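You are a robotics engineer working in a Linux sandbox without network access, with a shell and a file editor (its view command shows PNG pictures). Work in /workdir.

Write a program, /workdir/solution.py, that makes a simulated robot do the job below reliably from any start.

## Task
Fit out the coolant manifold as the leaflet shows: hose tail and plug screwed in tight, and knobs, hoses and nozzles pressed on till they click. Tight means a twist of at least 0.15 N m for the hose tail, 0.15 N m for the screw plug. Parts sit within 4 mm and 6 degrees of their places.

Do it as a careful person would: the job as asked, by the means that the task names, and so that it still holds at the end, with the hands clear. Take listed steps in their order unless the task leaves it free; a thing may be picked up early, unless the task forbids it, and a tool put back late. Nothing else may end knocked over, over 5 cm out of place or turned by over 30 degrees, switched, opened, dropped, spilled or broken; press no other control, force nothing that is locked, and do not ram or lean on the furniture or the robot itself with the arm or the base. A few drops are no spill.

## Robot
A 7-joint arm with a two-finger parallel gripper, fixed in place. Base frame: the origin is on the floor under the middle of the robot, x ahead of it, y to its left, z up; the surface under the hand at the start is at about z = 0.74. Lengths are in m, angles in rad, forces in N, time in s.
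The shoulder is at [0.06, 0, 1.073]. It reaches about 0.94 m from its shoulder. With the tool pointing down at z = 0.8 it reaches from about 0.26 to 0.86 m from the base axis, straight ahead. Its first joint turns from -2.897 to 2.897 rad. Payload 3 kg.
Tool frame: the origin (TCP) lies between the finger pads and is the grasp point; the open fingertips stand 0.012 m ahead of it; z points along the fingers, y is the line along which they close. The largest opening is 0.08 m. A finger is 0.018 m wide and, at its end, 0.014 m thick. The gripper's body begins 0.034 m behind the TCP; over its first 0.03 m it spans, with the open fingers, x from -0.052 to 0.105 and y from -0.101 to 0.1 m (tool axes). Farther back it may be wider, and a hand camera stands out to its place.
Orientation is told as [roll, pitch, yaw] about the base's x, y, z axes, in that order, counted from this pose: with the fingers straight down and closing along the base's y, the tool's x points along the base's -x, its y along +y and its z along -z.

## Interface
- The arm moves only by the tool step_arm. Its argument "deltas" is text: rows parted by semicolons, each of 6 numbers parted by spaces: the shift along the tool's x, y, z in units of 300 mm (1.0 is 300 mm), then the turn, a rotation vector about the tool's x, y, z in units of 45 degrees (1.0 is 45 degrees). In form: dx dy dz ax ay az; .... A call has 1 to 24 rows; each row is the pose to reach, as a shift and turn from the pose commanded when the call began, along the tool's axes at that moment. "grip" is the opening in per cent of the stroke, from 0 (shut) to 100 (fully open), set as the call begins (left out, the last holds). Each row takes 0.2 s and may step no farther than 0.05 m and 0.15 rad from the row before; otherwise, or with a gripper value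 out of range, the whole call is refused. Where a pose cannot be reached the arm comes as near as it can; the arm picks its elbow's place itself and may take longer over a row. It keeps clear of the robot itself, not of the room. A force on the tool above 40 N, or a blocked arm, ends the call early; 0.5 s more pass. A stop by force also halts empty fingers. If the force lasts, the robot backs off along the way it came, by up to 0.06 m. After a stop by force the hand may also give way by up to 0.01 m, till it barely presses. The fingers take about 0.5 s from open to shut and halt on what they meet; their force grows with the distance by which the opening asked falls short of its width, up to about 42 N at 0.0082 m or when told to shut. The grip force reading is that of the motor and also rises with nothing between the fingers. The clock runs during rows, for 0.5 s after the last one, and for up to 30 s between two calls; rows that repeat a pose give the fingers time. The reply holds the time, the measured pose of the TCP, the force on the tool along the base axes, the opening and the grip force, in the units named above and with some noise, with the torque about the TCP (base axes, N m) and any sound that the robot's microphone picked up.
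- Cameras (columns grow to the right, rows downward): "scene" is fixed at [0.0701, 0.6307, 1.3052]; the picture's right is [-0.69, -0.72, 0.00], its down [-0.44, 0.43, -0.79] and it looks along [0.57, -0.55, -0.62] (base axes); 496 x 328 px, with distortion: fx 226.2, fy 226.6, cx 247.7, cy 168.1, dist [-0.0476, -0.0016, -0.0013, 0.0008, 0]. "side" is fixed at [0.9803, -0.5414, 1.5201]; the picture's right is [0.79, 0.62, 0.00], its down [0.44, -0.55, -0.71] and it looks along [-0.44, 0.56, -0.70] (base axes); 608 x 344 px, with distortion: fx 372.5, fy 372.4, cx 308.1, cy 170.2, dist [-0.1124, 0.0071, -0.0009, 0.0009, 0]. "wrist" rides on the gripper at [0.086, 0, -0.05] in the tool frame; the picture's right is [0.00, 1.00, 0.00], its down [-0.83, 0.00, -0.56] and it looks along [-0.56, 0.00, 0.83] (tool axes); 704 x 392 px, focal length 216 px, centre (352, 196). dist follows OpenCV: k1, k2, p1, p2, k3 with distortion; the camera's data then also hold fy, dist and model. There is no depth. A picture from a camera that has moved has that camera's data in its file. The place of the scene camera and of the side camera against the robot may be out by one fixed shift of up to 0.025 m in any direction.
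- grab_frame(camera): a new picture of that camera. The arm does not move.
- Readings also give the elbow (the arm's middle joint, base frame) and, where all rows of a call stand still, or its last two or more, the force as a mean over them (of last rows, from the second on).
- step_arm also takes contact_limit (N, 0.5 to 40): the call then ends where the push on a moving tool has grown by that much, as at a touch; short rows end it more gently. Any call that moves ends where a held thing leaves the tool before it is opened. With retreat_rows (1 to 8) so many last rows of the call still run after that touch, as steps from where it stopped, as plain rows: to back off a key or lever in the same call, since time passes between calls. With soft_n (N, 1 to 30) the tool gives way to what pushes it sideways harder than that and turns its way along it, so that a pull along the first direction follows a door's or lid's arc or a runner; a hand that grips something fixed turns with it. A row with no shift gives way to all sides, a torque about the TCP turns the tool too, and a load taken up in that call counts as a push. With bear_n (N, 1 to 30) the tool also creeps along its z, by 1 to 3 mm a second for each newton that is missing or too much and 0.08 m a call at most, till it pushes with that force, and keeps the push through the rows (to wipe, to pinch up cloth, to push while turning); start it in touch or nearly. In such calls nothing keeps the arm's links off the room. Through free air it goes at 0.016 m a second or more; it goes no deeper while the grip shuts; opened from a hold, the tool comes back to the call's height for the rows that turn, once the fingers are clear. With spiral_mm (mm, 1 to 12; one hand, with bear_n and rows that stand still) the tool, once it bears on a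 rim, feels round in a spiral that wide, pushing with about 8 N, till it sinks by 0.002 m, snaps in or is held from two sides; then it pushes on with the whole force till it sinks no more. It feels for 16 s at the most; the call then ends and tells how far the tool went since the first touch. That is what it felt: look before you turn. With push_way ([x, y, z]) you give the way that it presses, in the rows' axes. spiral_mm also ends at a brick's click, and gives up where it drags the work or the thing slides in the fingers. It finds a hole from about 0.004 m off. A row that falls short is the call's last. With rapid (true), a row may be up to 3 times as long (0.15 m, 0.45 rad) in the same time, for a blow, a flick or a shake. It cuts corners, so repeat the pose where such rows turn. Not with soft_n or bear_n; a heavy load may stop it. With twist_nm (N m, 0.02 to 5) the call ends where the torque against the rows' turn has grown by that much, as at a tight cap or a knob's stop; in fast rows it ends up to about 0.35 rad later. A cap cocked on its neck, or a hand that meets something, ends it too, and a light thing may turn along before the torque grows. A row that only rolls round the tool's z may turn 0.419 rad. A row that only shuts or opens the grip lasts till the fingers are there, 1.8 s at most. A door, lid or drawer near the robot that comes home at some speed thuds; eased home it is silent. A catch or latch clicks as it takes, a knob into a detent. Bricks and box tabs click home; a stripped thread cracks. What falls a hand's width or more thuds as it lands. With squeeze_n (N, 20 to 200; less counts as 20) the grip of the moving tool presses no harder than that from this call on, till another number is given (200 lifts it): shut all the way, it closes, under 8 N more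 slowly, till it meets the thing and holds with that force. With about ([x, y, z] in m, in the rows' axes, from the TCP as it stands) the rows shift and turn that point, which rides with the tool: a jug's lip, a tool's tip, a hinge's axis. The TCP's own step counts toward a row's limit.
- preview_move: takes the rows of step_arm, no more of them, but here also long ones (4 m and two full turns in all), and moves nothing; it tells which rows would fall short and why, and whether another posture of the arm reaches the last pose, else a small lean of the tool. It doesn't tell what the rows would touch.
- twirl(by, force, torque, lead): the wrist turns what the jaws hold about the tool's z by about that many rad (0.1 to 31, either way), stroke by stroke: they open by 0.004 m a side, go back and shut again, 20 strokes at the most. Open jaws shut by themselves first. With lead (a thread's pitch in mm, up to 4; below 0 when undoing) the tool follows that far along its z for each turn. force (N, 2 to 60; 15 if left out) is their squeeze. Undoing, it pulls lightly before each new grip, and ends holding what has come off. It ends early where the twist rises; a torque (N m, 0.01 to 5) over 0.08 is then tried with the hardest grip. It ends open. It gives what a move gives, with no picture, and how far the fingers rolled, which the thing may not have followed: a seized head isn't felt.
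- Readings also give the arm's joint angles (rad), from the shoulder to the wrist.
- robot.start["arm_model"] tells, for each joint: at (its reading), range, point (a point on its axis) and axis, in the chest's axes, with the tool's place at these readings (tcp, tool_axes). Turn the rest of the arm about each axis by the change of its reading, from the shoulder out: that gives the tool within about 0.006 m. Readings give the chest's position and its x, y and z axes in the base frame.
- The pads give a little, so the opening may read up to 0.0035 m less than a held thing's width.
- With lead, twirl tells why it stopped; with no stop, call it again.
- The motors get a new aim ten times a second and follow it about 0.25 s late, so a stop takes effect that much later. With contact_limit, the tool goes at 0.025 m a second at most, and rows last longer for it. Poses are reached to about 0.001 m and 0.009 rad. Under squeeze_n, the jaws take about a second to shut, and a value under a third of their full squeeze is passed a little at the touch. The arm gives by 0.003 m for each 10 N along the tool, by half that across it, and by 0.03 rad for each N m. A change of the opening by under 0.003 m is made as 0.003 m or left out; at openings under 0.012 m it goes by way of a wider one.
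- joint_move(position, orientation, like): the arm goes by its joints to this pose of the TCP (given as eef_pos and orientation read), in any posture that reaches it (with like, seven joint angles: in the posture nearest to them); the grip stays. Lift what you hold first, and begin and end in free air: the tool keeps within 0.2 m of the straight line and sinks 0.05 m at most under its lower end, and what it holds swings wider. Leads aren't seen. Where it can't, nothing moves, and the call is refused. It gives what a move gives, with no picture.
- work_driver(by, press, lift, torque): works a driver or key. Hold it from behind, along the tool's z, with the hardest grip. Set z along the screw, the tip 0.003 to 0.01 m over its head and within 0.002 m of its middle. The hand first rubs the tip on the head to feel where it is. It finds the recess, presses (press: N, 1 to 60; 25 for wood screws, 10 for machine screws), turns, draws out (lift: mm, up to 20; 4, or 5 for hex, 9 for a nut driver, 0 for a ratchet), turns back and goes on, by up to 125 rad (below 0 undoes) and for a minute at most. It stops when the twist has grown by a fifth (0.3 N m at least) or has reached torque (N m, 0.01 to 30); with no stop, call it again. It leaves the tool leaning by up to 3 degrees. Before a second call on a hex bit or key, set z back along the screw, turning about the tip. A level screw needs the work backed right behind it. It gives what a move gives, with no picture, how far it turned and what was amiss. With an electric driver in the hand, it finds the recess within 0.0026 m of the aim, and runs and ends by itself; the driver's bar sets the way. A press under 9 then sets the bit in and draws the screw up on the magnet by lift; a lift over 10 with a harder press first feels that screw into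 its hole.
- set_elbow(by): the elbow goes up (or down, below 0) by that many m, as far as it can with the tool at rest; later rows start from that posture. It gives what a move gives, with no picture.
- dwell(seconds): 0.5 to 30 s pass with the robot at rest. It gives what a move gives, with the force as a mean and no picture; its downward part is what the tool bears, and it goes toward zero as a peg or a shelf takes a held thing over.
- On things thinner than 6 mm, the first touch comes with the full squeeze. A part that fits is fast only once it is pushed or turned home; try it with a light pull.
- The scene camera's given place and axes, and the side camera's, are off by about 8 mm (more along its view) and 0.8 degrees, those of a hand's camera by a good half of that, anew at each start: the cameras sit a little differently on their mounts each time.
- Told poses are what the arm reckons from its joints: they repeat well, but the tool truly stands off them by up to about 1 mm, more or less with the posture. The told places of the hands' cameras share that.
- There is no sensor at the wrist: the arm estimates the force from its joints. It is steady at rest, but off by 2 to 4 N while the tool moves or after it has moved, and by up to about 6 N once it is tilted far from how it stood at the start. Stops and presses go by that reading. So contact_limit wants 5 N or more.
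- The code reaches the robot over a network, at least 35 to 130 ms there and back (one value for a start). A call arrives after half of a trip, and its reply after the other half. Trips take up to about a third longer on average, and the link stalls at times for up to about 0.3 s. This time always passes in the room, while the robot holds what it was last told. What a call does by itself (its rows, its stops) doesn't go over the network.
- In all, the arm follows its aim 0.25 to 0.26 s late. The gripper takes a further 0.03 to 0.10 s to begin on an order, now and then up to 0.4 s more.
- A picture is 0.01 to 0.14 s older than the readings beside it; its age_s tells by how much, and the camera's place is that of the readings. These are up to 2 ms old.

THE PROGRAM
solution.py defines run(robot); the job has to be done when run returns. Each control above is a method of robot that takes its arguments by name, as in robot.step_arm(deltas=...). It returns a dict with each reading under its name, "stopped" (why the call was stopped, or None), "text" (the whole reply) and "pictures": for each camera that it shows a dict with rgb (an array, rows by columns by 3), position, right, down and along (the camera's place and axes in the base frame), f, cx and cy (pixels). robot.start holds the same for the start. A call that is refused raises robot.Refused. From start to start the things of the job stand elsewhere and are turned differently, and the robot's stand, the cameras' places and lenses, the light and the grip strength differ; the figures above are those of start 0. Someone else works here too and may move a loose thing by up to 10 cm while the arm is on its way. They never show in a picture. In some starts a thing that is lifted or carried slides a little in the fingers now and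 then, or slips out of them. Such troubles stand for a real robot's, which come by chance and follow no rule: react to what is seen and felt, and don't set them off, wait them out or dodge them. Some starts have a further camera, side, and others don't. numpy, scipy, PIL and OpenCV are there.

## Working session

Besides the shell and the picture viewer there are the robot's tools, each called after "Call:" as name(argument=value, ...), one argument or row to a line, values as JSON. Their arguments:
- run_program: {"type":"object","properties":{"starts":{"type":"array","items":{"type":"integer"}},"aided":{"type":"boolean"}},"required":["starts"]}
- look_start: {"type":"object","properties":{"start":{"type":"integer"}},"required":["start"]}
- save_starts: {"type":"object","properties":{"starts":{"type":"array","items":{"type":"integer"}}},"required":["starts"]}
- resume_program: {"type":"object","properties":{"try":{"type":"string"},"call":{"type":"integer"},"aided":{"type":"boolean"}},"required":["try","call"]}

Start 0 reads:
time_s: 0.0
eef_pos: [0.4835, -0.0423, 1.0223]
orientation: [0.0, -0.001, 0.002]
ft_force: [0.0, 0.0, 0.0]
ft_torque: [0.0, 0.0, 0.0]
finger_gap: 0.08
grip_force: 0.0
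joint angles: [-0.07, -0.307, -0.03, 2.538, -0.01, 0.909, -0.093]
elbow: [0.0432, -0.0011, 1.3989]
chest position: [-0.0001, -0.0001, 1.073]
chest axes: [[1.0, 0.0, 0.0], [0.0, 1.0, 0.0], [0.0, 0.0, 1.0]]
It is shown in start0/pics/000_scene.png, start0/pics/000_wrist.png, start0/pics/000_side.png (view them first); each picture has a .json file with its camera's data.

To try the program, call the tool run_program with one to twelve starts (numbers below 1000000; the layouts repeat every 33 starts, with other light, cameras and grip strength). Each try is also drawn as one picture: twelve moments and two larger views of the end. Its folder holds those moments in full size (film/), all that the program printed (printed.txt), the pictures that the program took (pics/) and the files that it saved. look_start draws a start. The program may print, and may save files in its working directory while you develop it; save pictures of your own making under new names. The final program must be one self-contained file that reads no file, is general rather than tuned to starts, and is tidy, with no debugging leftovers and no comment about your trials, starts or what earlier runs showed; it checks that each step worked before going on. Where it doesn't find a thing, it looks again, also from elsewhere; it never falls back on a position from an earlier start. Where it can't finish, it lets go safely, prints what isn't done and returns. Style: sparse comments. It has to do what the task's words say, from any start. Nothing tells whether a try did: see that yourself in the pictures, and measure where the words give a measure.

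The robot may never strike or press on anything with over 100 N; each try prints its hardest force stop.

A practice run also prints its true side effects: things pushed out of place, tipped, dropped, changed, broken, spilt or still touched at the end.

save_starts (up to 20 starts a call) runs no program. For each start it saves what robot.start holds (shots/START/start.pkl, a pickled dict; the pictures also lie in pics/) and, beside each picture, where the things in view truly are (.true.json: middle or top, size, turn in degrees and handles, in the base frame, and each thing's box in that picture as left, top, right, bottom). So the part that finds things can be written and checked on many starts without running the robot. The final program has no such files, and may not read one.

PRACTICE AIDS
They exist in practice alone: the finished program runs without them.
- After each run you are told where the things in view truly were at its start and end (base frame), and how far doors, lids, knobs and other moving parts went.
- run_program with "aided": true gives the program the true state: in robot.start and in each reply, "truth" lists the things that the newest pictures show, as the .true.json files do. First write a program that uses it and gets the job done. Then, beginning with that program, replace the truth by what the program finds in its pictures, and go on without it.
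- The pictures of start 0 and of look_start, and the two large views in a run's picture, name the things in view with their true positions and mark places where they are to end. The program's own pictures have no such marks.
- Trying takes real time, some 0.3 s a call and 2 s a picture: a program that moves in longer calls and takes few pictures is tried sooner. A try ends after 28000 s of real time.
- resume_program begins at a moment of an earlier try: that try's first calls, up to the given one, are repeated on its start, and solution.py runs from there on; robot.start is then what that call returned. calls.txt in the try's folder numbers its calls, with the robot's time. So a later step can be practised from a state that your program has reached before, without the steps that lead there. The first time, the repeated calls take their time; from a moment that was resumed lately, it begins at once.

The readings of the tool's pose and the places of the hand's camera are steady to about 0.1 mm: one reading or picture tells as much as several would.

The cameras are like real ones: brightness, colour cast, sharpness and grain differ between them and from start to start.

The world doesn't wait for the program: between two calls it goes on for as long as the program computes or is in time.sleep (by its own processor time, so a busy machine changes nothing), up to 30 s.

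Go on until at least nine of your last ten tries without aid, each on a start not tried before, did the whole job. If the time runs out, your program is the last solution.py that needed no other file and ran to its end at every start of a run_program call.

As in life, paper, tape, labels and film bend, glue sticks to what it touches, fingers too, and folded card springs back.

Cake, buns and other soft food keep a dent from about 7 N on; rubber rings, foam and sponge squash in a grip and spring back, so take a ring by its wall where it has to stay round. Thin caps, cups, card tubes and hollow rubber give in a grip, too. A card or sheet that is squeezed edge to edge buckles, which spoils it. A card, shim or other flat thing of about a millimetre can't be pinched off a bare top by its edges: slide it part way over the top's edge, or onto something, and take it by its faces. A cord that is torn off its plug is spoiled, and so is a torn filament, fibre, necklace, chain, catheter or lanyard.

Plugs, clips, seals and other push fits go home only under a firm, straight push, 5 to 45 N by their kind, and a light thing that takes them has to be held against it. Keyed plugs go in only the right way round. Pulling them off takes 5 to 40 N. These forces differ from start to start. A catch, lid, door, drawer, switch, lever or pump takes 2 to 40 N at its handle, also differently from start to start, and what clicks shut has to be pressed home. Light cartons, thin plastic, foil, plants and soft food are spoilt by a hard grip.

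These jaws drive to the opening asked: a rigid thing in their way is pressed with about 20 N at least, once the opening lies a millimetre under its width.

```bash
cd /workdir; ls -laR . | head -50; cat start0/pics/*.json; nproc; python3 -c "import cv2, scipy, numpy, sys; print(cv2.__version__, scipy.__version__, numpy.__version__, sys.version)"
```

```text
.:
total 16
drwxr-xr-x  4 agent agent 4096 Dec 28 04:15 .
drwxr-xr-x 22 root  root  4096 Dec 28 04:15 ..
drwxr-xr-x  2 agent agent 4096 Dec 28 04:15 pics
drwxr-xr-x  3 agent agent 4096 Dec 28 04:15 start0

./pics:
total 8
drwxr-xr-x 2 agent agent 4096 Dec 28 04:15 .
drwxr-xr-x 4 agent agent 4096 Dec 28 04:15 ..

./start0:
total 12
drwxr-xr-x 3 agent agent 4096 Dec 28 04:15 .
drwxr-xr-x 4 agent agent 4096 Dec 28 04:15 ..
drwxr-xr-x 2 agent agent 4096 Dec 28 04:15 pics

./start0/pics:
total 924
drwxr-xr-x 2 agent agent   4096 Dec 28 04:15 .
drwxr-xr-x 3 agent agent   4096 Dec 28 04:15 ..
-rw-r--r-- 1 agent agent    278 Jan  1  1970 000_scene.json
-rw-r--r-- 1 agent agent 279418 Jan  1  1970 000_scene.png
-rw-r--r-- 1 agent agent    275 Jan  1  1970 000_side.json
-rw-r--r-- 1 agent agent 301630 Jan  1  1970 000_side.png
-rw-r--r-- 1 agent agent    197 Jan  1  1970 000_wrist.json
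-rw-r--r-- 1 agent agent 337134 Jan  1  1970 000_wrist.png
{"position": [0.0701, 0.6307, 1.3052], "right": [-0.6934, -0.7206, 0.0], "down": [-0.4434, 0.4267, -0.7882], "along": [0.568, -0.5466, -0.6154], "f": 226.2, "cx": 247.7, "cy": 168.1, "fy": 226.6, "dist": [-0.0476, -0.0016, -0.0013, 0.0008, 0], "model": "radial", "age_s": 0.092}{"position": [0.9803, -0.5414, 1.5201], "right": [0.7853, 0.6191, 0.0], "down": [0.4355, -0.5525, -0.7107], "along": [-0.44, 0.5582, -0.7035], "f": 372.5, "cx": 308.1, "cy": 170.2, "fy": 372.4, "dist": [-0.1124, 0.0071, -0.0009, 0.0009, 0], "model": "radial", "age_s": 0.034}{"position": [0.3965, -0.0439, 1.0732], "right": [-0.0001, 1.0, -0.0009], "down": [0.826, 0.0006, 0.5635], "along": [0.5635, -0.0006, -0.8261], "f": 216.0, "cx": 352.0, "cy": 196.0, "age_s": 0.053}2
4.12.0 1.16.1 2.3.5 3.13.15 (main, Aug  5 2026, 12:25:43) [GCC 15.3.0]
```

View /workdir/start0/pics/000_scene.png

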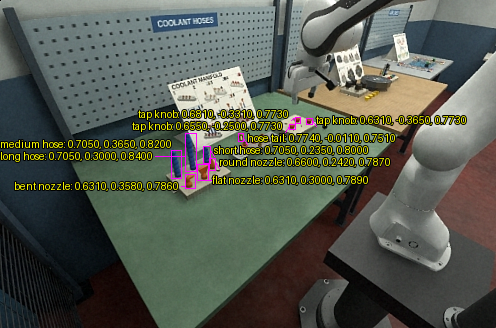

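View /workdir/start0/pics/000_wrist.png

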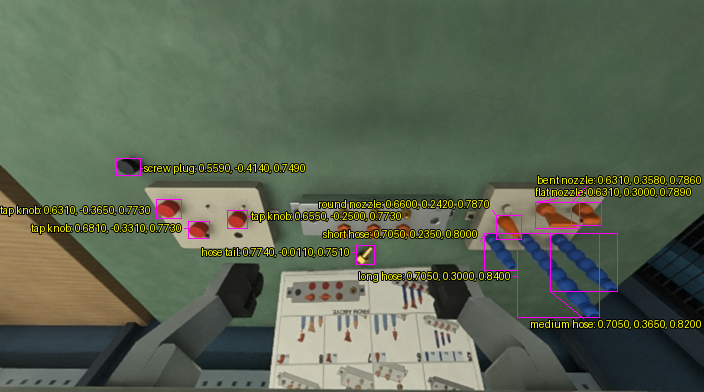

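View /workdir/start0/pics/000_side.png

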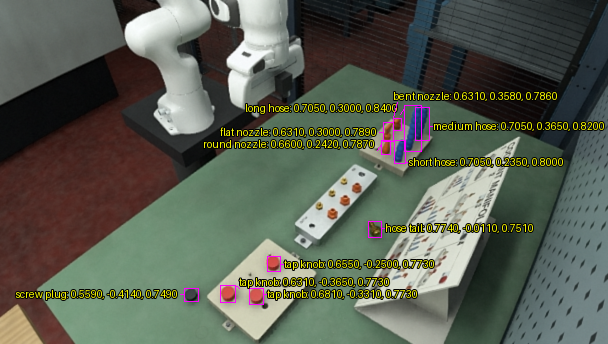

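Call:
save_starts(
  starts=[0,1,2,3,4,5,6,7,8,9,10,11,12,13,14,15,16,17,18,19],
)

```text
shots/0: start.pkl, pics/000_scene.true.json, pics/000_wrist.true.json, pics/000_side.true.json
shots/1: start.pkl, pics/000_scene.true.json, pics/000_wrist.true.json, pics/000_side.true.json
shots/2: start.pkl, pics/000_scene.true.json, pics/000_wrist.true.json, pics/000_side.true.json
shots/3: start.pkl, pics/000_scene.true.json, pics/000_wrist.true.json, pics/000_side.true.json
shots/4: start.pkl, pics/000_scene.true.json, pics/000_wrist.true.json, pics/000_side.true.json
shots/5: start.pkl, pics/000_scene.true.json, pics/000_wrist.true.json, pics/000_side.true.json
shots/6: start.pkl, pics/000_scene.true.json, pics/000_wrist.true.json, pics/000_side.true.json
shots/7: start.pkl, pics/000_scene.true.json, pics/000_wrist.true.json, pics/000_side.true.json
shots/8: start.pkl, pics/000_scene.true.json, pics/000_wrist.true.json, pics/000_side.true.json
shots/9: start.pkl, pics/000_scene.true.json, pics/000_wrist.true.json, pics/000_side.true.json
shots/10: start.pkl, pics/000_scene.true.json, pics/000_wrist.true.json, pics/000_side.true.json
shots/11: start.pkl, pics/000_scene.true.json, pics/000_wrist.true.json, pics/000_side.true.json
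shots/12: start.pkl, pics/000_scene.true.json, pics/000_wrist.true.json, pics/000_side.true.json
shots/13: start.pkl, pics/000_scene.true.json, pics/000_wrist.true.json, pics/000_side.true.json
shots/14: start.pkl, pics/000_scene.true.json, pics/000_wrist.true.json, pics/000_side.true.json
shots/15: start.pkl, pics/000_scene.true.json, pics/000_wrist.true.json, pics/000_side.true.json
shots/16: start.pkl, pics/000_scene.true.json, pics/000_wrist.true.json, pics/000_side.true.json
shots/17: start.pkl, pics/000_scene.true.json, pics/000_wrist.true.json, pics/000_side.true.json
shots/18: start.pkl, pics/000_scene.true.json, pics/000_wrist.true.json, pics/000_side.true.json
shots/19: start.pkl, pics/000_scene.true.json, pics/000_wrist.true.json, pics/000_side.true.json
```

Call:
look_start(
  start=1,
)

```text
time_s: 0.0
eef_pos: [0.3794, 0.412, 1.0633]
orientation: [0.002, -0.002, -0.002]
ft_force: [0.0, 0.0, 0.0]
ft_torque: [0.0, 0.0, 0.0]
finger_gap: 0.08
grip_force: 0.0
joint angles: [0.902, -0.07, 0.009, 2.173, 0.0, 1.037, 0.913]
elbow: [0.0969, 0.0479, 1.394]
chest position: [0.0, -0.0001, 1.0729]
chest axes: [[1.0, -0.0002, 0.0], [0.0002, 1.0, 0.0], [0.0, 0.0, 1.0]]
pictures: runs/002_start1/pics/000_scene.png, runs/002_start1/pics/000_wrist.png, runs/002_start1/pics/000_side.png
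```

```bash
cd /workdir; ls shots/0 shots/0/pics; cat shots/0/pics/000_wrist.true.json; echo; cat shots/0/pics/000_side.true.json; echo; python3 -c "
import pickle
d=pickle.load(open('shots/0/start.pkl','rb'))
for k,v in d.items():
    if k=='pictures':
        for c,p in v.items(): print(c,{a:(b if a!='rgb' else b.shape) for a,b in p.items()})
    else: print(k,v)
"
```

```text
shots/0:
pics
start.pkl

shots/0/pics:
000_scene.json
000_scene.png
000_scene.true.json
000_side.json
000_side.png
000_side.true.json
000_wrist.json
000_wrist.png
000_wrist.true.json
{"time_s": 0.0, "things": [{"name": "hose tail", "centre": [0.774, -0.011, 0.751], "size": [0.029, 0.025, 0.046], "yaw": -126.0, "tilt": 102, "foot_top_z": [0.734, 0.768], "box": [356, 245, 374, 264]}, {"name": "screw plug", "centre": [0.559, -0.414, 0.749], "size": [0.026, 0.026, 0.018], "yaw": 88.0, "tilt": 0, "foot_top_z": [0.74, 0.758], "box": [116, 158, 140, 175]}, {"name": "tap knob", "centre": [0.655, -0.25, 0.773], "size": [0.03, 0.03, 0.018], "yaw": -91.0, "tilt": 0, "foot_top_z": [0.764, 0.782], "box": [227, 210, 247, 228]}, {"name": "tap knob", "centre": [0.681, -0.331, 0.773], "size": [0.03, 0.03, 0.018], "yaw": -89.0, "tilt": 0, "foot_top_z": [0.764, 0.782], "box": [188, 221, 209, 238]}, {"name": "tap knob", "centre": [0.631, -0.365, 0.773], "size": [0.03, 0.03, 0.018], "yaw": -90.0, "tilt": 0, "foot_top_z": [0.764, 0.782], "box": [156, 199, 181, 218]}, {"name": "short hose", "centre": [0.705, 0.235, 0.8], "size": [0.024, 0.024, 0.072], "yaw": -90.0, "tilt": 0, "foot_top_z": [0.764, 0.836], "box": [484, 233, 517, 270]}, {"name": "medium hose", "centre": [0.705, 0.365, 0.82], "size": [0.024, 0.024, 0.112], "yaw": -90.0, "tilt": 0, "foot_top_z": [0.764, 0.876], "box": [550, 233, 617, 291]}, {"name": "long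 hose", "centre": [0.705, 0.3, 0.84], "size": [0.024, 0.024, 0.152], "yaw": -90.0, "tilt": 0, "foot_top_z": [0.764, 0.916], "box": [517, 233, 599, 317]}, {"name": "round nozzle", "centre": [0.66, 0.242, 0.787], "size": [0.024, 0.024, 0.045], "yaw": -101.0, "tilt": 0, "foot_top_z": [0.764, 0.809], "box": [496, 215, 521, 239]}, {"name": "flat nozzle", "centre": [0.631, 0.3, 0.789], "size": [0.044, 0.024, 0.05], "yaw": -90.0, "tilt": 0, "foot_top_z": [0.764, 0.814], "box": [535, 202, 579, 228]}, {"name": "bent nozzle", "centre": [0.631, 0.358, 0.786], "size": [0.038, 0.024, 0.044], "yaw": -90.0, "tilt": 0, "foot_top_z": [0.764, 0.808], "box": [571, 202, 601, 225]}]}
{"time_s": 0.0, "things": [{"name": "hose tail", "centre": [0.774, -0.011, 0.751], "size": [0.029, 0.025, 0.046], "yaw": -126.0, "tilt": 102, "foot_top_z": [0.734, 0.768], "box": [368, 221, 381, 237]}, {"name": "screw plug", "centre": [0.559, -0.414, 0.749], "size": [0.026, 0.026, 0.018], "yaw": 88.0, "tilt": 0, "foot_top_z": [0.74, 0.758], "box": [184, 288, 198, 301]}, {"name": "tap knob", "centre": [0.655, -0.25, 0.773], "size": [0.03, 0.03, 0.018], "yaw": -91.0, "tilt": 0, "foot_top_z": [0.764, 0.782], "box": [267, 256, 280, 271]}, {"name": "tap knob", "centre": [0.681, -0.331, 0.773], "size": [0.03, 0.03, 0.018], "yaw": -89.0, "tilt": 0, "foot_top_z": [0.764, 0.782], "box": [249, 288, 263, 304]}, {"name": "tap knob", "centre": [0.631, -0.365, 0.773], "size": [0.03, 0.03, 0.018], "yaw": -90.0, "tilt": 0, "foot_top_z": [0.764, 0.782], "box": [220, 285, 235, 302]}, {"name": "short hose", "centre": [0.705, 0.235, 0.8], "size": [0.024, 0.024, 0.072], "yaw": -90.0, "tilt": 0, "foot_top_z": [0.764, 0.836], "box": [394, 140, 405, 163]}, {"name": "medium hose", "centre": [0.705, 0.365, 0.82], "size": [0.024, 0.024, 0.112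], "yaw": -90.0, "tilt": 0, "foot_top_z": [0.764, 0.876], "box": [415, 107, 429, 140]}, {"name": "long hose", "centre": [0.705, 0.3, 0.84], "size": [0.024, 0.024, 0.152], "yaw": -90.0, "tilt": 0, "foot_top_z": [0.764, 0.916], "box": [404, 105, 421, 151]}, {"name": "round nozzle", "centre": [0.66, 0.242, 0.787], "size": [0.024, 0.024, 0.045], "yaw": -101.0, "tilt": 0, "foot_top_z": [0.764, 0.809], "box": [381, 140, 390, 154]}, {"name": "flat nozzle", "centre": [0.631, 0.3, 0.789], "size": [0.044, 0.024, 0.05], "yaw": -90.0, "tilt": 0, "foot_top_z": [0.764, 0.814], "box": [383, 122, 393, 141]}, {"name": "bent nozzle", "centre": [0.631, 0.358, 0.786], "size": [0.038, 0.024, 0.044], "yaw": -90.0, "tilt": 0, "foot_top_z": [0.764, 0.808], "box": [393, 118, 401, 130]}]}
stopped None
text time_s: 0.0
eef_pos: [0.4835, -0.0423, 1.0223]
orientation: [0.0, -0.001, 0.002]
ft_force: [0.0, 0.0, 0.0]
ft_torque: [0.0, 0.0, 0.0]
finger_gap: 0.08
grip_force: 0.0
joint angles: [-0.07, -0.307, -0.03, 2.538, -0.01, 0.909, -0.093]
elbow: [0.0432, -0.0011, 1.3989]
chest position: [-0.0001, -0.0001, 1.073]
chest axes: [[1.0, 0.0, 0.0], [0.0, 1.0, 0.0], [0.0, 0.0, 1.0]]
time_s 0.0
eef_pos [0.4835, -0.0423, 1.0223]
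orientation [0.0, -0.001, 0.002]
ft_force [0.0, 0.0, 0.0]
ft_torque [0.0, 0.0, 0.0]
finger_gap 0.08
grip_force 0.0
joint angles [-0.07, -0.307, -0.03, 2.538, -0.01, 0.909, -0.093]
elbow [0.0432, -0.0011, 1.3989]
chest position [-0.0001, -0.0001, 1.073]
chest axes [[1.0, 0.0, 0.0], [0.0, 1.0, 0.0], [0.0, 0.0, 1.0]]
scene {'position': array([0.0701, 0.6307, 1.3052]), 'right': array([-0.6934, -0.7206,  0.    ]), 'down': array([-0.4434,  0.4267, -0.7882]), 'along': array([ 0.568 , -0.5466, -0.6154]), 'f': 226.2, 'cx': 247.7, 'cy': 168.1, 'fy': 226.6, 'dist': array([-0.0476, -0.0016, -0.0013,  0.0008,  0.    ]), 'model': 'radial', 'age_s': 0.092, 'rgb': (328, 496, 3)}
wrist {'position': array([ 0.3965, -0.0439,  1.0732]), 'right': array([-1.e-04,  1.e+00, -9.e-04]), 'down': array([8.260e-01, 6.000e-04, 5.635e-01]), 'along': array([ 5.635e-01, -6.000e-04, -8.261e-01]), 'f': 216.0, 'cx': 352.0, 'cy': 196.0, 'age_s': 0.053, 'rgb': (392, 704, 3)}
side {'position': array([ 0.9803, -0.5414,  1.5201]), 'right': array([0.7853, 0.6191, 0.    ]), 'down': array([ 0.4355, -0.5525, -0.7107]), 'along': array([-0.44  ,  0.5582, -0.7035]), 'f': 372.5, 'cx': 308.1, 'cy': 170.2, 'fy': 372.4, 'dist': array([-0.1124,  0.0071, -0.0009,  0.0009,  0.    ]), 'model': 'radial', 'age_s': 0.034, 'rgb': (344, 608, 3)}
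arm_model {'at': [-0.06981, -0.3077, -0.02915, 2.53701, -0.01134, 0.91001, -0.09215], 'range': [[-2.86234, 2.86234], [-1.72788, 1.72788], [-2.86234, 2.86234], [0.10472, 3.03687], [-2.86234, 2.86234], [-0.57596, 3.12414], [-3.64774, 2.07694]], 'point': [[0.06, 0.0, 0.0], [0.06, 0.0, 0.0], [-0.0355, 0.0067, 0.3012], [0.0428, -0.0012, 0.3261], [0.3954, -0.0342, 0.1564], [0.3954, -0.0342, 0.1564], [0.4832, -0.0422, 0.0495]], 'axis': [[0.0, 0.0, 1.0], [0.0698, 0.9976, 0.0], [-0.3021, 0.0211, 0.953], [0.0975, 0.9952, 0.0088], [0.7876, -0.0717, -0.612], [0.0906, 0.9959, -0.0001], [0.0021, -0.0003, -1.0]], 'slides': [False, False, False, False, False, False, False], 'tcp': [0.4835, -0.0423, -0.0505], 'tool_axes': [[-1.0, -0.0015, -0.0021], [-0.0015, 1.0, -0.0003], [0.0021, -0.0003, -1.0]]}
```

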